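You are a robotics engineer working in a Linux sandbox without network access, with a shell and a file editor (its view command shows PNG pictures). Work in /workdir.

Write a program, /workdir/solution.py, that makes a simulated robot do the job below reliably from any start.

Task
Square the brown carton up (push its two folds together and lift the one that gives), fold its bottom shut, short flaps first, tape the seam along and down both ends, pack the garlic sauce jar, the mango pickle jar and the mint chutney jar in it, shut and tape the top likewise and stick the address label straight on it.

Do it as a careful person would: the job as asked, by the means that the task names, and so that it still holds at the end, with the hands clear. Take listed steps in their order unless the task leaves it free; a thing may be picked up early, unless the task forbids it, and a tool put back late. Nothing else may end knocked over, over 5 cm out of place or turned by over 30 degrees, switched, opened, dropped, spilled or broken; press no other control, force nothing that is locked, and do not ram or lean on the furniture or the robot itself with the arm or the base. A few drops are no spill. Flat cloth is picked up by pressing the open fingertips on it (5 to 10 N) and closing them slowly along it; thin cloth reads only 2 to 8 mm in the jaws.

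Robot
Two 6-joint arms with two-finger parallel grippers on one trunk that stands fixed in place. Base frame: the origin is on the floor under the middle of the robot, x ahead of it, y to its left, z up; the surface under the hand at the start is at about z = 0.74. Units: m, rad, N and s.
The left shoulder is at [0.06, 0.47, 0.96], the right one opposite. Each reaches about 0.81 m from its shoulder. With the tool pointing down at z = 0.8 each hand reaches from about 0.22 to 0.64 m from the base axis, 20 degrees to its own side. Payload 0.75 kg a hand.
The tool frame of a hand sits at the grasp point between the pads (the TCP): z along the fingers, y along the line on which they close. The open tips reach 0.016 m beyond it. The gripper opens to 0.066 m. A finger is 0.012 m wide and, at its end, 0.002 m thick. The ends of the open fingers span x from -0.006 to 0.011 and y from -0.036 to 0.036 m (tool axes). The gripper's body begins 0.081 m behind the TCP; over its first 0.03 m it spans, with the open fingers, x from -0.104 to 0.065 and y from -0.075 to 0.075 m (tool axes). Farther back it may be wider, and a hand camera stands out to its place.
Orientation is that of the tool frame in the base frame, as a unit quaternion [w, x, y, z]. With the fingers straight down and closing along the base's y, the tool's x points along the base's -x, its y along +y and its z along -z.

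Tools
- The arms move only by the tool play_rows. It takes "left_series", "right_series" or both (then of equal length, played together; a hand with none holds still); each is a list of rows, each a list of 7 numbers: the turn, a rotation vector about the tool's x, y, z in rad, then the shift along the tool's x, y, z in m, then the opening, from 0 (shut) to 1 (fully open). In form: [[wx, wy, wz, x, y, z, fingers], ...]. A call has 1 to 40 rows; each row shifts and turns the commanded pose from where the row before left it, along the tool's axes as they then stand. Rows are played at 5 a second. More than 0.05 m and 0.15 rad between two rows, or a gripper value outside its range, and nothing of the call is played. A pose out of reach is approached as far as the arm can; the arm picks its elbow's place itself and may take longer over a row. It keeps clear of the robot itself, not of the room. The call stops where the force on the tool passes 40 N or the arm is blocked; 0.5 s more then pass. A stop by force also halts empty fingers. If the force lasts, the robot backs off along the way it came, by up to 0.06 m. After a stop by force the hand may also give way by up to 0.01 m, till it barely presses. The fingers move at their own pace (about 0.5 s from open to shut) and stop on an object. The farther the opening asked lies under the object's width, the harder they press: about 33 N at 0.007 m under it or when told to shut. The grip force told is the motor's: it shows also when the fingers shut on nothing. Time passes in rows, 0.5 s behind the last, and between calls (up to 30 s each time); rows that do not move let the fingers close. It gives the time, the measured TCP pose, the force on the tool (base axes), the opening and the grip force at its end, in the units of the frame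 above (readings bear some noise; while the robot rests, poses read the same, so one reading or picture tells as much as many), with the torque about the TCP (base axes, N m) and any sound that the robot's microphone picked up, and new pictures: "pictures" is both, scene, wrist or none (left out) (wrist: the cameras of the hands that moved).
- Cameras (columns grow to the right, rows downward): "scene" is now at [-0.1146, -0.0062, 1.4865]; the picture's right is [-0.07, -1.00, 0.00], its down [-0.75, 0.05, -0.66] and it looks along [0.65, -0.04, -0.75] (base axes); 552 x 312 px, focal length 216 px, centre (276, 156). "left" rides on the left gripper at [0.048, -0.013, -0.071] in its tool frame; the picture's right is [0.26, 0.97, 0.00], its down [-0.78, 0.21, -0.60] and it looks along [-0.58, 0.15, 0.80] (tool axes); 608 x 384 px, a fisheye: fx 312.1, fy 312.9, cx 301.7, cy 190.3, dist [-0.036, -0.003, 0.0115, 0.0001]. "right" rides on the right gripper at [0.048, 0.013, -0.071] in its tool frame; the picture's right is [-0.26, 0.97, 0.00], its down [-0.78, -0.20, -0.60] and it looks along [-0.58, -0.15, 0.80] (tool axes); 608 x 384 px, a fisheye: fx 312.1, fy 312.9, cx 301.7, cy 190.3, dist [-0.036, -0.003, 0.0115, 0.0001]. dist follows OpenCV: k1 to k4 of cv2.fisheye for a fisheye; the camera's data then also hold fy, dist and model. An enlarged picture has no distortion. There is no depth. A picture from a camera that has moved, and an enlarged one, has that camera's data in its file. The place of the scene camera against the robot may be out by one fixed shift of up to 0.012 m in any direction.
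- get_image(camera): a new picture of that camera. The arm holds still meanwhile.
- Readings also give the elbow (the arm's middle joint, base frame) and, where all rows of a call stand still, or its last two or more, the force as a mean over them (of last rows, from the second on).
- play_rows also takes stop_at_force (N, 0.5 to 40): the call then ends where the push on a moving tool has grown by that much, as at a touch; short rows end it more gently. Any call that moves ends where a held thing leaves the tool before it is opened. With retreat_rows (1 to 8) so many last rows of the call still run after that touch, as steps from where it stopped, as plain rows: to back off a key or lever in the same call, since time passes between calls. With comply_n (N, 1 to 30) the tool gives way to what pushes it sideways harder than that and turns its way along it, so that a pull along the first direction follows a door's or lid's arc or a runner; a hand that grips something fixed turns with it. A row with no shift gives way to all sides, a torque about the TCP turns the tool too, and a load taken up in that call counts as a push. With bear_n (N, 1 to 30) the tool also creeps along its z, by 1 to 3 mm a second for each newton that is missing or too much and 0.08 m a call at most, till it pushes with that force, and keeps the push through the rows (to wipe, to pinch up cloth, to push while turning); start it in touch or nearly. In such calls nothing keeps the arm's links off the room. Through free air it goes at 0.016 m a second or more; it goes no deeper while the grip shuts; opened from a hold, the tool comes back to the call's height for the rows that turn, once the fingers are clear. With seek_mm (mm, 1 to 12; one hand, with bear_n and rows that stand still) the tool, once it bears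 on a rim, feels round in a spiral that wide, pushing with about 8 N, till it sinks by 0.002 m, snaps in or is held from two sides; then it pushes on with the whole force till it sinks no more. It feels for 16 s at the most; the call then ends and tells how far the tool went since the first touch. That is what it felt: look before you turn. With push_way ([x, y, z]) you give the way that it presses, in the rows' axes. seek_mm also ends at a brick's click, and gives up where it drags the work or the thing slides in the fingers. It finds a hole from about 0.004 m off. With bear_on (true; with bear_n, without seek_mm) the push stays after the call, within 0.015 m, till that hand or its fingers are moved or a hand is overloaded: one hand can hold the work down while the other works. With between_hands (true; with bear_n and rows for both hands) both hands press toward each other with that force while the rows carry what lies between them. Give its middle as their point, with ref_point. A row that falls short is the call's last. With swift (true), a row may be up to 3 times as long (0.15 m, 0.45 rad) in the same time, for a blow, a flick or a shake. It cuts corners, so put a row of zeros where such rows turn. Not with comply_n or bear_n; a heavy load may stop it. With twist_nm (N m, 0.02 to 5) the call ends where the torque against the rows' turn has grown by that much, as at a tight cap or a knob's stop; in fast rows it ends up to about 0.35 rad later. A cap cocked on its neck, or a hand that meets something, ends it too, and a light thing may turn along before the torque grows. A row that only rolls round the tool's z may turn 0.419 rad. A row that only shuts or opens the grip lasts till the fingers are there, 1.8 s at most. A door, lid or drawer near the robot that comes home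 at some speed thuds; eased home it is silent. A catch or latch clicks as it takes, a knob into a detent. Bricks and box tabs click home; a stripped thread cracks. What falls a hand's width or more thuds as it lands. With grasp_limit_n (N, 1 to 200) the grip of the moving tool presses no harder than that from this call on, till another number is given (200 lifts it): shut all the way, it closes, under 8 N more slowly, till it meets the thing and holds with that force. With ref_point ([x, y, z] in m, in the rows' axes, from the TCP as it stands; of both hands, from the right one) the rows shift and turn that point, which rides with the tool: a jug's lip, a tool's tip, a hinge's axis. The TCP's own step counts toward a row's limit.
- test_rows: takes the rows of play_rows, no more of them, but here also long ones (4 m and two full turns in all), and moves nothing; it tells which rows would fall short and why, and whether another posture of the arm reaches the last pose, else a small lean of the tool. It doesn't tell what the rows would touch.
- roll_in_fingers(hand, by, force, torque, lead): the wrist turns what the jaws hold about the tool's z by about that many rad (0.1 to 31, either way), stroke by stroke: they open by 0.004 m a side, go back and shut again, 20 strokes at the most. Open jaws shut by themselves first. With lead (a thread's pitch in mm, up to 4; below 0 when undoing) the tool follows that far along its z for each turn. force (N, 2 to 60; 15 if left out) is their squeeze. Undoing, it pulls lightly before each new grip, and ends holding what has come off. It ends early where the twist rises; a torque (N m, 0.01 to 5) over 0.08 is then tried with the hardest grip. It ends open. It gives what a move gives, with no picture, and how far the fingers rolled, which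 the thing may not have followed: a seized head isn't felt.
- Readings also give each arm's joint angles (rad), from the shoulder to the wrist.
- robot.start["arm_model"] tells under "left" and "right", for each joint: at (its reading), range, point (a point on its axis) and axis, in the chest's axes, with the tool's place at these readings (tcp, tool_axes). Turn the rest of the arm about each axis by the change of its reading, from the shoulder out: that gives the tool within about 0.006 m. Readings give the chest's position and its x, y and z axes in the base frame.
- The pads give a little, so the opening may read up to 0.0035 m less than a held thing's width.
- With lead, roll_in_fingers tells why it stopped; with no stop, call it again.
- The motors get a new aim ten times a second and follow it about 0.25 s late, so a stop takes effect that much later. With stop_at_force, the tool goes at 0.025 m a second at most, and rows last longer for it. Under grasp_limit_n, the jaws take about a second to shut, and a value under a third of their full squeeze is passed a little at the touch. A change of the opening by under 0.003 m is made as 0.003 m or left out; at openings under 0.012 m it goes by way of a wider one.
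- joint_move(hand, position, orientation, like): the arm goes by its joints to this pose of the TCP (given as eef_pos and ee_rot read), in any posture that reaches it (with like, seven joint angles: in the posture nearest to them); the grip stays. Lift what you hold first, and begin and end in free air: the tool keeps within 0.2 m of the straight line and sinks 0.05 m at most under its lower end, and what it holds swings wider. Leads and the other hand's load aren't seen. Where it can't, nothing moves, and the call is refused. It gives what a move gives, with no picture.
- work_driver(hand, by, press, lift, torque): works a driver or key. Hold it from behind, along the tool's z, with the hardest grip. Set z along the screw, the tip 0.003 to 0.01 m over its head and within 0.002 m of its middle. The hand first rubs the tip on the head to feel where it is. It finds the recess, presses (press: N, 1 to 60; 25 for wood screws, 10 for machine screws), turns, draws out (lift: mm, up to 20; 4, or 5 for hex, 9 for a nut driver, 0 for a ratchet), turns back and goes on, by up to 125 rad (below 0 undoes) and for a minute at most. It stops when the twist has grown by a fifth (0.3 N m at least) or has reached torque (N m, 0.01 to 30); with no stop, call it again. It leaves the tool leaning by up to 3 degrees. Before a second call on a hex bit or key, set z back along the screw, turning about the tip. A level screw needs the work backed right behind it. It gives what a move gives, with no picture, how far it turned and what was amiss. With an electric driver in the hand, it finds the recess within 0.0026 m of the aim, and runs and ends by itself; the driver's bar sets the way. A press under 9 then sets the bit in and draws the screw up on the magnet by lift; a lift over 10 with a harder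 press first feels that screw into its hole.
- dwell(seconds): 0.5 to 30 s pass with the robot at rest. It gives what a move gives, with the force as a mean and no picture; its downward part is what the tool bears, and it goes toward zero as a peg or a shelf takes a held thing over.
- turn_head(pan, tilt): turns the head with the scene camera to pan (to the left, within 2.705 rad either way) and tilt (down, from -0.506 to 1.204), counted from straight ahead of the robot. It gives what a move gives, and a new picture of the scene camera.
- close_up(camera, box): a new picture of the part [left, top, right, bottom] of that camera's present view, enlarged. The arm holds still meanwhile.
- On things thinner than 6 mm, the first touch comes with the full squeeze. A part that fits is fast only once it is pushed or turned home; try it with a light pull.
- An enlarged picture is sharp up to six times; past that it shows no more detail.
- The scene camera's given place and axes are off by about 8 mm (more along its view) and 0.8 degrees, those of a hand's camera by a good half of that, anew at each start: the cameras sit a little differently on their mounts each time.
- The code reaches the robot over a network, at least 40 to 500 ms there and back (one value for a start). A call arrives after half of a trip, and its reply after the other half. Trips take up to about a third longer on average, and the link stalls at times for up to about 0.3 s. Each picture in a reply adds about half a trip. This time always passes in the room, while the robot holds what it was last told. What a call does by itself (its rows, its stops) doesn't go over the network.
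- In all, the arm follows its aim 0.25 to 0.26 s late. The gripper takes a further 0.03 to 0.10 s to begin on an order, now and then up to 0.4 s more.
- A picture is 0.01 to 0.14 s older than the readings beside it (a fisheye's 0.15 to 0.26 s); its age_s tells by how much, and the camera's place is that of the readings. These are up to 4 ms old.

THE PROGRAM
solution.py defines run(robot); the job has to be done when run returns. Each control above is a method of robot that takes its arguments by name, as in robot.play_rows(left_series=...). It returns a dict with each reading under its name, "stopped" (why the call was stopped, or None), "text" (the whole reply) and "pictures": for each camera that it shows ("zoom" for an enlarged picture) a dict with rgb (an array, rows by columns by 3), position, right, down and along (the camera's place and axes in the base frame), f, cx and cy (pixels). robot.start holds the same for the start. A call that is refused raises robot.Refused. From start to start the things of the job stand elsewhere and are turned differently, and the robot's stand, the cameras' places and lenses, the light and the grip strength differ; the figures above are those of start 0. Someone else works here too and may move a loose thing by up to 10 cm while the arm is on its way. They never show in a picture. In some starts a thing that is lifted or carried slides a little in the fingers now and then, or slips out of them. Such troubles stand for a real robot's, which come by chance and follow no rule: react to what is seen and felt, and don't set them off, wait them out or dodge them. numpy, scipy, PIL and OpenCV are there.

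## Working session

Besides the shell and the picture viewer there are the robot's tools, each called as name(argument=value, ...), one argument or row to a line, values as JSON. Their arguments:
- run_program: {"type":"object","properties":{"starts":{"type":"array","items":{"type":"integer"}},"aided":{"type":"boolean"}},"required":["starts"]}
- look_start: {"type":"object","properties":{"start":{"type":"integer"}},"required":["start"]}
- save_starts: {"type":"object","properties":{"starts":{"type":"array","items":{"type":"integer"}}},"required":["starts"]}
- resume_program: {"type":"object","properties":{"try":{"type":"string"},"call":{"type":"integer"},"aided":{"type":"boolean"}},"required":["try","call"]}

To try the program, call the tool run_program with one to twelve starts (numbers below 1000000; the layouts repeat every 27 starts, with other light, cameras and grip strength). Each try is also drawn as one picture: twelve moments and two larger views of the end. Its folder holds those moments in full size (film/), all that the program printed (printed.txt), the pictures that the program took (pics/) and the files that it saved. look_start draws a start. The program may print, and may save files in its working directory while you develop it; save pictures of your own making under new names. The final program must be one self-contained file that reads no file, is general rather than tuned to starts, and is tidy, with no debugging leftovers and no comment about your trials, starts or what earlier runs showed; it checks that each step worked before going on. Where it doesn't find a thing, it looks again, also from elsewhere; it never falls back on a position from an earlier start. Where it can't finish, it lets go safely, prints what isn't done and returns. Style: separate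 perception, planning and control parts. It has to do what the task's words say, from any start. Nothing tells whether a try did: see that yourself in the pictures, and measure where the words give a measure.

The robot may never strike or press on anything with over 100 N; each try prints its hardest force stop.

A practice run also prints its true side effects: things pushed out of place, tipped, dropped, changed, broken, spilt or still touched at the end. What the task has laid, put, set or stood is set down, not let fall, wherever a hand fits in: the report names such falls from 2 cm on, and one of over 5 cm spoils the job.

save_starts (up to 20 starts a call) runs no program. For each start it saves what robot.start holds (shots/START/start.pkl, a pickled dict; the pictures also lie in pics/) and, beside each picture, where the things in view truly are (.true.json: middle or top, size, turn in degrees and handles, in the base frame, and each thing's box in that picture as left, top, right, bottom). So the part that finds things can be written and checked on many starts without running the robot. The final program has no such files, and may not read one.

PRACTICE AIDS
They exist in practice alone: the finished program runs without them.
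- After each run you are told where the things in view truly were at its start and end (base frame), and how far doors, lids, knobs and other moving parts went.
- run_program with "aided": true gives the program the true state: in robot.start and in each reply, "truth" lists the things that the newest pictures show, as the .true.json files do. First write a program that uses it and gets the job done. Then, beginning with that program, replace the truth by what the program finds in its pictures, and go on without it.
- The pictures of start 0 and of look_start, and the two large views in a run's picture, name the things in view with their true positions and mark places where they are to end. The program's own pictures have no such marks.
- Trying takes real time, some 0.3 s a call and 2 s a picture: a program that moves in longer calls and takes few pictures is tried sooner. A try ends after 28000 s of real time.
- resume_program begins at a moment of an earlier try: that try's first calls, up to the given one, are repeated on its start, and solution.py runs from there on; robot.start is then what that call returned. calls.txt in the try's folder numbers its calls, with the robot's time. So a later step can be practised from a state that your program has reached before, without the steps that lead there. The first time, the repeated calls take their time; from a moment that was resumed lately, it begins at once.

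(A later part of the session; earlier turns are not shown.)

```bash
cd /workdir; ls; cat solution.py
```

```text
__pycache__
dev.py
fake.py
film.sh
last.sh
lib.py
mont.py
pics
runs
shots
solution.py
src
start0
tmp
import sys
sys.path.insert(0,'/workdir')
from dev import *
def run(robot):
    b=Dev(robot,'/workdir/runs/042_start0/stood.pkl');cal0(b);tab=TrueTable(b);w=Worker(b,tab)
    tab.K=K=pose([0.4085,-0.0708,0.861],rot(Z,-80));lid=Lid(K);B=tab.blocks()
    def rep(t,z=True):
        if z:b.zoom(K[:3,3]+0.05*Z,0.22)
        b.take(robot.dwell(seconds=0.5));b.st(t)
    A=[0,15,30,45,60,75,90,100]
    work=[lid.blocks([0,a,0,a]) for a in [0]+A]
    ways={h:find_ways(h,[(lid.fold(s,A,-0.025*Y,f),0,f) for f in(1,-1)],0.55,B,work) for h,s in(('left',LEFT),('right',RIGHT))}
    for h in HANDS:best(ways[h],h)
    l,r=pair_ways(ways['left'],ways['right'])
    w.go(l.path[0],r.path[0],grips={'left':0.55,'right':0.55})
    b.trace(l.poses[1:],r.poses[1:],speed=0.06);rep('shorts')
    b.move(left=shifted(l.poses[-1],-0.008*Z));b.move(right=shifted(r.poses[-1],0.1*Z+0.02*K[:3,0]))
    ways=[]
    for f in(1,-1):
        for t in(35,45,55):
            P,G=lid.hook(f,t);ways+=find_ways('right',[(P,0,(f,t))],G,B,[lid.blocks([a,s,0,100]) for a,s in zip((0,0,0,15,35,60,90,60),(60,60,90,90,90,90,90,90))])
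    r=best(sorted(ways,key=lambda w:-w.merit),'hook');print([round(ball_gap(x,l.balls[-1]),3) for x in r.balls])
    w.go(right=r.path[0],grips={'right':1.0})
    for i in range(1,7):
        b.trace(right=r.poses[i:i+1],grips={'right':r.grips[i:i+1]},speed=0.05);rep(i,i>1)
    b.save('far')
```

```bash
cd /workdir; wc -l src/*.py dev.py; cat src/a_geometry.py src/b_control.py
```

```text
  174 src/a_geometry.py
  200 src/b_control.py
  119 src/c_space.py
  193 src/d_plan.py
  165 src/e_see.py
   70 src/f_job.py
  145 dev.py
 1066 total
import cv2
import numpy as np
from scipy.optimize import least_squares
from scipy.spatial.transform import Rotation

# ======================================================================
# Geometry
# ======================================================================

X, Y, Z = np.eye(3)
HANDS = ("left", "right")


class Trouble(Exception):
    """A step could not be done."""


def unit(v):
    v = np.asarray(v, float)
    return v / np.linalg.norm(v)


def level(v):
    """The horizontal unit vector under v."""
    return unit([v[0], v[1], 0.0])


def rot(axis, degrees):
    return Rotation.from_rotvec(unit(axis) * np.radians(degrees)).as_matrix()


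def rot_exp(v):
    return Rotation.from_rotvec(np.asarray(v, float)).as_matrix()


def rot_log(R):
    return Rotation.from_matrix(R).as_rotvec()


def heading(degrees):
    return rot(Z, degrees) @ X


def yaw_of(v):
    return float(np.degrees(np.arctan2(v[1], v[0])))


def pose(p, R):
    T = np.eye(4)
    T[:3, :3], T[:3, 3] = R, p
    return T


def axes(z, y=None, x=None):
    """Tool axes with the fingers along z, and y or x as near as can be to the one given."""
    z = unit(z)
    if y is None:
        y = np.cross(z, x)
    y = np.asarray(y, float)
    y = unit(y - z * (y @ z))
    return np.column_stack([np.cross(y, z), y, z])


def lean(toward, degrees):
    """A finger direction that points down and, by this angle, toward a level direction."""
    t = np.radians(degrees)
    return np.asarray(toward) * np.sin(t) - Z * np.cos(t)


def put(spot, point, R):
    """The tool pose with axes R that brings a spot of the tool to a point of the room."""
    return pose(np.asarray(point) - R @ np.asarray(spot, float), R)


def apply(T, p):
    return np.asarray(p, float) @ T[:3, :3].T + T[:3, 3]


def shifted(T, d):
    return pose(T[:3, 3] + d, T[:3, :3])


def turned(T, R, about):
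    return pose(about + R @ (T[:3, 3] - about), R @ T[:3, :3])


def blend(A, B, t):
    turn = rot_log(A[:3, :3].T @ B[:3, :3])
    return pose(A[:3, 3] + (B[:3, 3] - A[:3, 3]) * t, A[:3, :3] @ rot_exp(turn * t))


def apart(A, B):
    """Distance and angle between two poses."""
    return np.linalg.norm(B[:3, 3] - A[:3, 3]), np.linalg.norm(rot_log(A[:3, :3].T @ B[:3, :3]))


# ======================================================================
# Arm model
# ======================================================================

SHOULDER = {"left": np.array([0.06, 0.47, 0.96]), "right": np.array([0.06, -0.47, 0.96])}
MIRROR = {"left": -1.0, "right": 1.0}
UPPER_ARM, FOREARM, HAND_LENGTH, ELBOW_SET = 0.3059, 0.300, 0.1997, np.arctan2(0.06, 0.3)
JOINT_LOW = np.array([-3.054, -1.815, 0.035, -3.054, -1.8326, -3.054])
JOINT_HIGH = np.array([3.054, 1.2217, 3.106, 3.054, 2.199, 3.054])
JAW = 0.066
TIP = 0.016


def _rz(a):
    c, s = np.cos(a), np.sin(a)
    return np.array([[c, -s, 0], [s, c, 0], [0, 0, 1]])


def _ry(a):
    c, s = np.cos(a), np.sin(a)
    return np.array([[c, 0, s], [0, 1, 0], [-s, 0, c]])


def links(hand, q):
    """Elbow, wrist and tool pose at the joint angles q."""
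    m = MIRROR[hand]
    waist = _rz(m * q[0])
    elbow = SHOULDER[hand] + waist @ _ry(q[1] + ELBOW_SET)[:, 2] * UPPER_ARM
    fore = waist @ _ry(q[1] + q[2])
    wrist = elbow + fore[:, 2] * FOREARM
    R = fore @ _rz(m * q[3]) @ _ry(q[4]) @ _rz(m * q[5])
    return elbow, wrist, pose(wrist + R[:, 2] * HAND_LENGTH, R)


def forward(hand, q):
    return links(hand, q)[2]


def postures(hand, T):
    """The joint angles that reach a pose: wrist bent forward first, then backward."""
    m = MIRROR[hand]
    d = T[:3, 3] - T[:3, 2] * HAND_LENGTH - SHOULDER[hand]
    reach = np.linalg.norm(d)
    if not 0.12 < reach < UPPER_ARM + FOREARM - 0.002:
        return []
    waist, pitch = np.arctan2(d[1], d[0]), np.arctan2(np.hypot(d[0], d[1]), d[2])
    upper = pitch - np.arccos((UPPER_ARM**2 + reach**2 - FOREARM**2) / (2 * UPPER_ARM * reach))
    fore = pitch + np.arccos((FOREARM**2 + reach**2 - UPPER_ARM**2) / (2 * FOREARM * reach))
    M = (_rz(waist) @ _ry(fore)).T @ T[:3, :3]
    return [np.array([m * waist, upper - ELBOW_SET, fore - upper + ELBOW_SET,
                      m * np.arctan2(s * M[1, 2], s * M[0, 2]), s * np.arccos(np.clip(M[2, 2], -1, 1)),
                      m * np.arctan2(s * M[2, 1], -s * M[2, 0])]) for s in (1, -1)]


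def inverse(hand, T, near):
    """The joint angles for a pose that follow on from the angles near, or None."""
    found = postures(hand, T)
    for q in found:
        q[[3, 5]] += 2 * np.pi * np.round((near - q)[[3, 5]] / (2 * np.pi))
    return min(found, key=lambda q: np.abs(q - near).sum(), default=None)


def within_limits(q, margin=0.03):
    return q is not None and (q > JOINT_LOW + margin).all() and (q < JOINT_HIGH - margin).all()


def joint_lag(hand, q):
    """How far the soft joints rest from their command: the sag, and half the friction band."""
    m = MIRROR[hand]
    elbow, wrist, T = links(hand, q)
    out = _rz(m * q[0])[:, 0]
    upper, fore, tool = (elbow - SHOULDER[hand]) @ out, (wrist - elbow) @ out, T[:3, 2] @ out
    frame = _rz(m * q[0]) @ _ry(q[1] + q[2])
    weight = np.cross(T[:3, 2], -Z)
    sag = [0.0, 2 + 66 * upper + 42 * fore + 4 * tool, 4.0,
           6 * m * weight @ frame[:, 2], 6 * weight @ (frame @ _rz(m * q[3]))[:, 1], 0.0]
    band = [3.0, 10.4 + 28 * upper + 15.7 * fore, 7.5, 3.3, 4.6, 3.4]
    return np.array(sag) * 1e-3, np.array(band) * 1e-3
from a_geometry import *

# ======================================================================
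# Control
# ======================================================================

ROW_SHIFT, ROW_TURN, ROWS_PER_CALL = 0.049, 0.147, 40


class Arm:
    """What one arm has been told, where it is meant to be, its joints' zero errors and the state of their friction."""

    def __init__(self, hand):
        self.hand = hand
        self.command = None
        self.aim = None
        self.way = np.zeros(6)
        self.trim = np.zeros(6)
        self.zero = np.zeros(6)
        self.opening = 1.0

    def command_for(self, q):
        """The pose to command so that the joints come to rest at q."""
        self.way = np.clip(self.way + (q - self.aim) / 0.002, -1, 1)
        self.aim = q
        sag, band = joint_lag(self.hand, q)
        wanted = q - self.zero - sag + self.way * band - self.trim
        return forward(self.hand, np.clip(wanted, JOINT_LOW + 0.005, JOINT_HIGH - 0.005))


class Arms:
    """Moves both arms along joint paths and makes up for their sag and friction."""

    def __init__(self, robot):
        self.robot = robot
        self.reading = robot.start
        self.arm = {h: Arm(h) for h in HANDS}
        self.halted = None
        for h in HANDS:
            self.arm[h].opening = min(1.0, self.gap(h) / JAW)
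            self.anchor(h)

    # ---- readings

    def take(self, reply):
        if "left_eef_pos" in reply:
            self.reading = reply
        return reply

    def read_joints(self, hand):
        return np.array(self.reading[hand + "_joint angles"])[[0, 1, 3, 4, 5, 6]]

    def read_pose(self, hand):
        w, x, y, z = self.reading[hand + "_ee_rot"]
        return pose(self.reading[hand + "_eef_pos"], Rotation.from_quat([x, y, z, w]).as_matrix())

    def joints(self, hand):
        return self.read_joints(hand) + self.arm[hand].zero

    def pose(self, hand):
        return forward(hand, self.joints(hand))

    def set_zero(self, hand, zero):
        arm = self.arm[hand]
        arm.aim, arm.zero = arm.aim + zero - arm.zero, zero

    def aim(self, hand):
        return forward(hand, self.arm[hand].aim)

    def miss(self, hand):
        """From where the tool is meant to be to where it is."""
        return self.pose(hand)[:3, 3] - self.aim(hand)[:3, 3]

    def gap(self, hand):
        return self.reading[hand + "_finger_gap"]

    # ---- motion

    def anchor(self, hand):
        """Make the arm's commanded pose known again by sending it to where it is."""
        T = self.read_pose(hand)
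        self._send(hand, T, self.read_joints(hand))
        self._restart(hand, T)

    def _send(self, hand, T, q):
        x, y, z, w = Rotation.from_matrix(T[:3, :3]).as_quat()
        try:
            return not self.take(self.robot.joint_move(hand=hand, position=T[:3, 3].tolist(), orientation=[w, x, y, z],
                                                       like=np.insert(q, 2, 0.0).tolist()))["stopped"]
        except self.robot.Refused:
            return False

    def _restart(self, hand, command):
        arm = self.arm[hand]
        arm.command, arm.aim, arm.way = command, self.joints(hand), np.zeros(6)

    def play(self, paths, **options):
        """Play lists of (joint angles, opening), one for each moving hand. False if the arms were halted."""
        rows = {h: [] for h in paths}
        for i in range(max(map(len, paths.values()))):
            steps = {h: path[min(i, len(path) - 1)] for h, path in paths.items()}
            goals = {h: self.arm[h].command_for(q) for h, (q, _) in steps.items()}
            spans = [apart(self.arm[h].command, T) for h, T in goals.items()]
            parts = int(max(max(d / ROW_SHIFT, a / ROW_TURN) for d, a in spans)) + 1
            for h, goal in goals.items():
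                arm = self.arm[h]
                arm.opening = float(np.clip(steps[h][1], 0, 1))
                for k in range(parts):
                    T = blend(arm.command, goal, 1 / (parts - k))
                    D = np.linalg.inv(arm.command) @ T
                    rows[h].append([*rot_log(D[:3, :3]).tolist(), *D[:3, 3].tolist(), arm.opening])
                    arm.command = T
        self.halted = None
        for i in range(0, len(next(iter(rows.values()))), ROWS_PER_CALL):
            series = {h + "_series": r[i:i + ROWS_PER_CALL] for h, r in rows.items()}
            reply = self.take(self.robot.play_rows(**series, **options))
            if reply["stopped"] or "out of reach" in reply["text"]:
                self.halted = reply["stopped"] or "out of reach"
                for h in paths:
                    self.anchor(h)
                return False
        return True

    def solve(self, hand, poses):
        """The joint path through these poses from the arm's present aim."""
        q, path = self.arm[hand].aim, []
        for T in poses:
            q = inverse(hand, T, q)
            if not within_limits(q, 0.0):
                raise Trouble(f"the {hand} hand cannot reach {T[:3, 3].round(3)}")
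            path.append(q)
        return path

    def follow(self, left=None, right=None, grips=None, **options):
        """Lead the hands through lists of poses, a row for each; grips holds an opening or a list of them."""
        paths = {}
        for h, poses in zip(HANDS, (left, right)):
            grip = (grips or {}).get(h)
            if poses is None and grip is None:
                continue
            qs = self.solve(h, poses) if poses is not None else [self.arm[h].aim]
            grip = self.arm[h].opening if grip is None else grip
            paths[h] = list(zip(qs, np.broadcast_to(grip, len(qs))))
        return self.play(paths, **options)

    def move(self, left=None, right=None, speed=0.2, grips=None, **options):
        """Move the hands along straight lines, so that they arrive together."""
        goals = {h: [T] for h, T in zip(HANDS, (left, right)) if T is not None}
        return self.trace(**goals, speed=speed, grips=grips, **options)

    def trace(self, left=None, right=None, speed=0.2, grips=None, **options):
        """Lead the hands through lists of poses of equal length, on straight lines between them; grips may hold such lists too."""
        ways = {h: [self.aim(h)] + list(poses) for h, poses in zip(HANDS, (left, right)) if poses is not None}
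        lines, marks = {h: [] for h in ways}, [0]
        for i in range(len(next(iter(ways.values()))) - 1):
            spans = [apart(w[i], w[i + 1]) for w in ways.values()]
            n = int(max(max(d * 5 / speed, a / 0.13) for d, a in spans)) + 1
            for h, w in ways.items():
                lines[h] += [blend(w[i], w[i + 1], (k + 1) / n) for k in range(n)]
            marks.append(marks[-1] + n)
        grips = {h: g if np.isscalar(g) else np.interp(np.arange(marks[-1]) + 1, marks, [self.arm[h].opening, *g])
                 for h, g in (grips or {}).items()}
        return self.follow(**lines, grips=grips, **options)

    def swing(self, left=None, right=None, grips=None):
        """Move the arms by their joints, through lists of joint angles."""
        paths = {}
        for h, stops in zip(HANDS, (left, right)):
            if stops is None:
                continue
            q, path = self.arm[h].aim, []
            for goal in stops:
                samples = [forward(h, q + (goal - q) * t) for t in np.linspace(0, 1, 11)]
                pace = max(max(d / 0.04, a / 0.13) for d, a in map(apart, samples, samples[1:])) * 10
                n = int(max(pace, np.abs(goal - q).max() / 0.2)) + 1
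                path += [q + (goal - q) * (i + 1) / n for i in range(n)]
                q = goal
            paths[h] = [(q, (grips or {}).get(h, self.arm[h].opening)) for q in path]
        return self.play(paths)

    def grip(self, left=None, right=None, **options):
        wanted = {h: g for h, g in zip(HANDS, (left, right)) if g is not None}
        return self.play({h: [(self.arm[h].aim, g)] for h, g in wanted.items()}, **options)

    def settle(self, hand, back=0.01 * Z, within=0.0015, along=None, tries=4):
        """Bring a hand in free air to its aim: learn what it misses by, draw back and come again."""
        arm, goal = self.arm[hand], self.aim(hand)
        for _ in range(tries):
            miss = self.miss(hand)
            if (np.linalg.norm(miss) if along is None else abs(miss @ along)) < within:
                return True
            arm.trim += 0.7 * (self.joints(hand) - arm.aim)
            self.follow(**{hand: [shifted(goal, back * k) for k in (1, 0.4, 0)]})
        return False

    def rest(self, *hands):
        """Let hands stay where they are, held by their joints' friction and pressing on nothing."""
        for h in hands:
            self.arm[h].aim, self.arm[h].way = self.joints(h), np.zeros(6)
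        self.play({h: [(self.arm[h].aim, self.arm[h].opening)] for h in hands})
```

```bash
cd /workdir; cat src/c_space.py src/d_plan.py
```

```text
from a_geometry import *

# ======================================================================
# Planning: free space
# ======================================================================

TABLE = 0.74


class Block:
    """A box that the arms keep clear of."""

    def __init__(self, T, size):
        self.T, self.half = T, np.asarray(size, float) / 2

    def distance(self, points):
        d = np.abs((points - self.T[:3, 3]) @ self.T[:3, :3]) - self.half
        return np.linalg.norm(np.maximum(d, 0), axis=1) + np.minimum(d.max(axis=1), 0)


def standing(middle, yaw, size):
    """A block that stands on the table."""
    return Block(pose([middle[0], middle[1], TABLE + size[2] / 2], rot(Z, yaw)), size)


PLATFORM = Block(pose([-0.125, 0, 0.7], np.eye(3)), [0.6, 1.24, 0.28])
TABLE_TOP = Block(pose([0.7, 0, TABLE - 0.1], np.eye(3)), [1.1, 3.0, 0.2])

FINGER_BALLS = np.array([[0.0, 0.002, 0.010, 0.006], [0.002, 0.005, -0.008, 0.009],
                         [0.004, 0.008, -0.03, 0.013], [0.005, 0.012, -0.06, 0.019]])
HAND_BALLS = np.array([[0, y, -0.1, 0.023] for y in (-0.054, -0.027, 0, 0.027, 0.054)]
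                      + [[0.044, y, -0.084, 0.023] for y in (-0.012, 0.012)]
                      + [[-0.045, 0, -0.112, 0.03], [-0.076, 0, -0.108, 0.029], [0.03, 0, -0.115, 0.03],
                         [0, 0, -0.135, 0.04], [0, 0, -0.168, 0.04], [0, 0, -0.2, 0.04]])
FINGERS = 2 * len(FINGER_BALLS)


def hand_balls(T, opening, load=None):
    """Balls (x, y, z, radius) that fill a hand at this pose, the fingers first, and what it holds."""
    finger = FINGER_BALLS + [0, opening * JAW / 2, 0, 0]
    balls = np.vstack([finger, finger * [1, -1, 1, 1], HAND_BALLS] + ([] if load is None else [load]))
    return np.column_stack([apply(T, balls[:, :3]), balls[:, 3]])


def arm_balls(hand, q, opening, load=None):
    elbow, wrist, T = links(hand, q)
    t = np.linspace(0, 1, 7)[:, None]
    line = np.vstack([wrist + t[1:] * (elbow - wrist), elbow + t[1:5] * (SHOULDER[hand] - elbow)])
    return np.vstack([hand_balls(T, opening, load), np.column_stack([line, np.full(len(line), 0.038)])])


def room_gap(balls, blocks):
    return min((float((b.distance(balls[:, :3]) - balls[:, 3]).min()) for b in blocks), default=1.0)


def ball_gap(a, b):
    return float((np.linalg.norm(a[:, None, :3] - b[:, :3], axis=2) - a[:, 3:] - b[:, 3]).min())


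def own_gap(hand, balls):
    """How far a hand and its load are from the platform and from the foot and upper part of their own arm."""
    foot = np.array([[*(SHOULDER[hand] - k * Z), r] for k, r in ((0, 0.06), (0.07, 0.08))])
    return min(room_gap(balls, [PLATFORM]), ball_gap(balls[:-10], np.vstack([foot, balls[-3:]])))


def ease(hand, q):
    """How far a posture is from the arm's limits, in rad: joint ends, full stretch and a straight wrist."""
    return min((q - JOINT_LOW).min(), (JOINT_HIGH - q).min(), (q[2] - 0.42) * 0.7, abs(q[4]) * 0.7)


def joint_paths(hand, poses):
    """The unbroken joint paths through a list of poses, one for each way of the wrist."""
    found = []
    for q in postures(hand, poses[0]):
        path = [q]
        for T in poses[1:]:
            q = inverse(hand, T, path[-1])
            if q is None or np.abs(q - path[-1]).max() > 1.2:
                break
            path.append(q)
        if len(path) == len(poses) and all(within_limits(q) for q in path):
            found.append(path)
    return found


def between(a, b, step=0.08):
    n = int(np.abs((b - a) * [1.5, 1.5, 1, 0.6, 0.6, 0.4]).max() / step) + 2
    return [a + (b - a) * t for t in np.linspace(0, 1, n)]


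def find_route(start, goal, gap, wanted=0.03):
    """Joint angles to pass on the way to a goal so that gap(q) stays near what is wanted or what the ends allow."""
    ends = [(q, min(gap(q), wanted)) for q in (start, goal)]

    def free(a, b):
        for q in between(a, b):
            needed = min(wanted, *(g + 0.03 * np.abs(q - e).max() for e, g in ends)) - 0.004
            if gap(q) < needed:
                return False
        return True

    if free(start, goal):
        return [goal]
    rng = np.random.default_rng(0)
    trees = [[[start]], [[goal]]]
    for turn in range(600):
        grown, other = trees[turn % 2], trees[1 - turn % 2]
        mix = rng.uniform()
        q = start * mix + goal * (1 - mix) + [0, -0.3, -0.1, 0, 0, 0] + rng.normal(size=6) * (0.2 + turn / 600)
        q = np.clip(q, JOINT_LOW + 0.1, JOINT_HIGH - 0.1)
        branch = min(grown, key=lambda b: np.abs(b[-1] - q).sum() + 0.5 * len(b))
        if gap(q) < wanted or not free(branch[-1], q):
            continue
        grown.append(branch + [q])
        for rest in sorted(other, key=lambda b: np.abs(b[-1] - q).sum() + 0.5 * len(b))[:2]:
            if free(q, rest[-1]):
                route = grown[-1] + rest[::-1]
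                return (route if turn % 2 == 0 else route[::-1])[1:]
    raise Trouble("there is no free way for the arm")
from c_space import *
import itertools

# ======================================================================
# Planning: the carton and the hands' ways round it
# ======================================================================

# The carton's frame lies in the middle of its walls: x along it, z from its bottom to its top.
HINGE_LONG, HINGE_SHORT, CARD = 0.21, 0.14, 0.0037
HALF = np.array([HINGE_LONG / 2 + CARD, HINGE_SHORT / 2 + CARD, 0.0505])
FLAP, SLOT = 0.0705, 0.003
FAR, RIGHT, NEAR, LEFT = range(4)
OUTWARD = (Y, X, -Y, -X)


def carton_panels(K, square, flaps):
    """Poses and half sizes of the walls and flaps. flaps holds the fold angles at the bottom and at the top, by side."""
    e = HINGE_SHORT / 2 * (rot(Z, -square) @ X)
    corners = [-e - X * HINGE_LONG / 2, -e + X * HINGE_LONG / 2, e + X * HINGE_LONG / 2, e - X * HINGE_LONG / 2]
    poses, halves = np.tile(np.eye(4), (12, 1, 1)), np.zeros((12, 3))
    for i in range(4):
        a, b = corners[i], corners[(i + 1) % 4]
        length = np.linalg.norm(b - a)
        along = (b - a) / length
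        out = np.array([-along[1], along[0], 0])
        middle, height = (a + b) / 2 + out * CARD / 2, HALF[2] - CARD * (i % 2)
        poses[i, :3], halves[i] = np.column_stack([along, out, Z, middle]), [length / 2, CARD / 2, height]
        for k, end in enumerate((-1, 1)):
            t = np.radians(flaps[k][i])
            up, face = end * Z * np.cos(t) - out * np.sin(t), out * np.cos(t) + end * Z * np.sin(t)
            poses[4 + 4 * k + i, :3] = np.column_stack([along * end, face, up, middle + end * height * Z + up * FLAP / 2])
            halves[4 + 4 * k + i] = [length / 2 - SLOT, CARD / 2, FLAP / 2]
    return K @ poses, halves


def carton_block(K, bottom=FLAP, top=FLAP):
    """The room that the carton takes with flaps standing out this far at its two ends."""
    return Block(K @ pose([0, 0, (top - bottom) / 2], np.eye(3)), 2 * HALF + [0, 0, top + bottom])


def resting_height(R, bottom, top):
    """How high the carton's middle is when it rests on the table with these axes."""
    return TABLE + abs(R[2, 0]) * HALF[0] + abs(R[2, 1]) * HALF[1] + max(R[2, 2] * (HALF[2] + bottom), -R[2, 2] * (HALF[2] + top))


class Way:
    """A joint path for one hand and how good it is: 1 with room and ease to spare, under 0 if it cannot be taken."""

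    def __init__(self, hand, poses, path, opening, load, merit, note):
        self.hand, self.poses, self.path, self.merit, self.note = hand, poses, path, merit, note
        self.grips = list(np.broadcast_to(opening, len(poses)))
        self.balls = [arm_balls(hand, q, g, load) for q, g in zip(path, self.grips)]


def find_ways(hand, choices, opening, blocks, work=None, load=None):
    """Ways for (poses, cost, note) choices, the best first. work holds, for each pose, blocks that only the fingers may touch."""
    ways = []
    for poses, cost, note in choices:
        for path in joint_paths(hand, poses):
            merit = min(min(ease(hand, q) for q in path) / 0.25, 1.0)
            if merit < 0:
                continue
            way = Way(hand, poses, path, opening, load, merit, note)
            every = np.vstack(way.balls)
            gaps = [room_gap(every, blocks)] + [own_gap(hand, b) for b in way.balls]
            for i, balls in enumerate(way.balls):
                gaps.append(0.01 + room_gap(balls[FINGERS:], [TABLE_TOP] + (work[i] if work else [])))
            way.merit = min(merit, min(gaps) / 0.03)
            if way.merit > 0:
                way.merit -= cost
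                ways.append(way)
    return sorted(ways, key=lambda w: -w.merit)


def pair_ways(lefts, rights, most=12):
    """The best two ways that keep the arms apart when they are taken in step."""
    best = None
    for a, b in itertools.product(lefts[:most], rights[:most]):
        merit = min(a.merit, b.merit) + 0.2 * max(a.merit, b.merit)
        if best is None or merit > best[0]:
            gap = min(ball_gap(p, q) for p, q in zip(a.balls, b.balls))
            merit += min(gap / 0.03 - 1, 0)
            if gap > 0 and (best is None or merit > best[0]):
                best = (merit, a, b)
    if best is None:
        raise Trouble("the hands find no way round the carton")
    return best[1:]


def turning_path(start, end, roll, bottom, top):
    """Poses of the carton as it is lifted, rolled by this angle about its length and set down."""
    yaw = (yaw_of(end[:3, 0]) - yaw_of(start[:3, 0]) + 180) % 360 - 180
    n = int(abs(roll) / 15) + 1 if roll else 5
    path = [start]
    for t in np.linspace(0, 1, n):
        R = rot(Z, yaw * t) @ start[:3, :3] @ rot(X, roll * t)
        p = start[:3, 3] + (end[:3, 3] - start[:3, 3]) * t
        p[2] = max(resting_height(R, bottom, top) + 0.02, TABLE + 0.13)
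        path.append(pose(p, R))
    return path + [end]


def plan_squeeze(path, bottom, top, blocks, press, spot):
    """Ways for carrying the carton between the hands: the open right one turns it, the shut left one is its pivot."""
    steps = [path[0]] * 2 + path + [path[-1]] * 2
    out = [0.04, 0.012] + [-press] * len(path) + [0.012, 0.04]
    share = np.clip((np.arange(len(steps)) - 3) / (len(path) - 3), 0, 1)
    work = [[Block(b.T, 2 * b.half - [2 * press, 0, 0])] for b in (carton_block(K, bottom, top) for K in steps)]

    def at_wall(K, side, R, gap):
        normal = side * K[:3, 0]
        edge = 0.006 * abs(R[:, 0] @ normal)
        return put([0, 0, TIP], apply(K, [side * HALF[0], *spot]) + normal * (gap + edge), R)

    rights, lefts = [], []
    for line, first, last in itertools.product(range(0, 360, 30), (-22, 0, 22), (-22, 0, 22)):
        poses = []
        for K, gap, t in zip(steps, out, share):
            y = K[:3, :3] @ rot(X, line) @ Y
            z = rot(y, first + (last - first) * t) @ -K[:3, 0]
            poses.append(at_wall(K, 1, axes(z, y=y), gap))
        tips = np.abs(spot) + 0.04 * np.abs(rot(X, line) @ Y)[1:]
        if (tips < HALF[1:] - 0.005).all():
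            rights.append((poses, 0.002 * (abs(first) + abs(last)), (line, first, last)))
    for down, first, last, roll in itertools.product((10, 22), (-15, 0, 15), (-15, 0, 15), (-60, -30, 0, 30, 60)):
        poses = []
        for K, gap, t in zip(steps, out, share):
            z = lean(rot(Z, first + (last - first) * t) @ level(K[:3, 0]), 90 - down)
            poses.append(at_wall(K, -1, rot(z, roll) @ axes(z, x=-Z), gap))
        lefts.append((poses, 0.002 * (down + abs(first) + abs(last)) + 0.0005 * abs(roll), (down, first, last, roll)))
    lefts, rights = find_ways("left", lefts, 0.0, blocks, work), find_ways("right", rights, 1.0, blocks, work)
    print([(w.note,round(w.merit,2)) for w in lefts[:3]],[(w.note,round(w.merit,2)) for w in rights[:3]])
    return pair_ways(lefts, rights)


def plan_pinch(path, side, end, bottom, top, blocks, work):
    """Ways for carrying the carton by the long flap on one side (+1 front, -1 back) at one end (+1 top, -1 bottom)."""
    ways = []
    for hand in HANDS:
        choices = []
        for slant, flip, aside in itertools.product(range(-45, 46, 15), (1, -1), (0, 0.04)):
            R = axes(rot(Y, slant) @ (-end * Z), y=flip * Y)
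            G = put([0, 0, TIP], [-aside * np.sign(R[0, 2]), side * (HALF[1] - CARD / 2), end * (HALF[2] + FLAP - 0.032)], R)
            back = pose(end * 0.06 * Z, np.eye(3)) @ G
            choices.append(([path[0] @ back] + [K @ G for K in path] + [path[-1] @ back], 0.003 * abs(slant) + 3 * aside, (slant, flip, aside)))
        room = [[carton_block(K, bottom, top)] for K in [path[0]] + path + [path[-1]]]
        ways += find_ways(hand, choices, 1.0, blocks, room)
    return sorted(ways, key=lambda w: -w.merit)


class Lid:
    """Hand poses for folding the upper end of the standing carton. Its frame lies in the middle of the rim."""

    def __init__(self, K):
        self.K, self.T = K, K @ pose(HALF[2] * Z, np.eye(3))

    def blocks(self, angles):
        poses, halves = carton_panels(self.K, 90, [np.zeros(4), angles])
        return [Block(self.K, 2 * HALF)] + [Block(T, 2 * h) for T, h in zip(poses[8:], halves[8:])]

    @staticmethod
    def on_flap(side, angle, radius):
        """A point on the outer face of a flap that is folded by this angle, and the face's normal."""
        out, t = OUTWARD[side], np.radians(angle)
        hinge = out * (HALF[1 - side % 2] - CARD / 2) - Z * CARD * (side % 2)
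        normal = out * np.cos(t) + Z * np.sin(t)
        return hinge + radius * (Z * np.cos(t) - out * np.sin(t)) + normal * CARD / 2, normal

    def touch(self, point, normal, R, finger=0.0):
        return self.T @ put([0, finger, TIP], point + normal * 0.006 * abs(R[:, 0] @ normal), R)

    def fold(self, side, angles, aside, flip, slant=0.0):
        """Fingertips that lead a flap through these angles, always nearly square to it, from a pose clear of it."""
        out, poses = OUTWARD[side], []
        for angle, gap in [(angles[0], 0.04)] + [(a, 0.0) for a in angles]:
            point, normal = self.on_flap(side, angle, 0.052)
            R = axes(lean(-out, np.interp(angle, [0, 60, 90], [78, 30, 15])), x=flip * out)
            poses.append(self.touch(point + aside + gap * normal, normal, rot(R[:, 0] * flip, slant) @ R))
        return poses

    def hook(self, flip, tilt):
        """Poses and openings in which one finger of the right hand holds the short flap while the other folds the far flap."""
        poses, grips = [], []
        for y, z, roll, gap in ((0.098, 0.135, 25, JAW), (0.098, 0.065, 30, JAW), (0.094, 0.034, 35, JAW), (0.07, 0.035, 35, JAW),
                                (0.047, 0.038, 35, JAW), (0.03, 0.027, 20, 0.045), (0.022, 0.0, 0, 0.04), (0.022, 0.08, 0, 0.04)):
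            R = rot(X, roll) @ rot(Y, tilt) @ axes(-Z, y=flip * Y)
            poses.append(self.touch(np.array([0.058, y, z]), Z, R, flip * gap / 2))
            grips.append(gap / JAW)
        return poses, grips

    def press(self, point, R, above=0.08):
        """Fingertips over a point of the lid and on it."""
        return [self.touch(np.asarray(point) + h * Z, Z, R) for h in (above, 0.0)]
```

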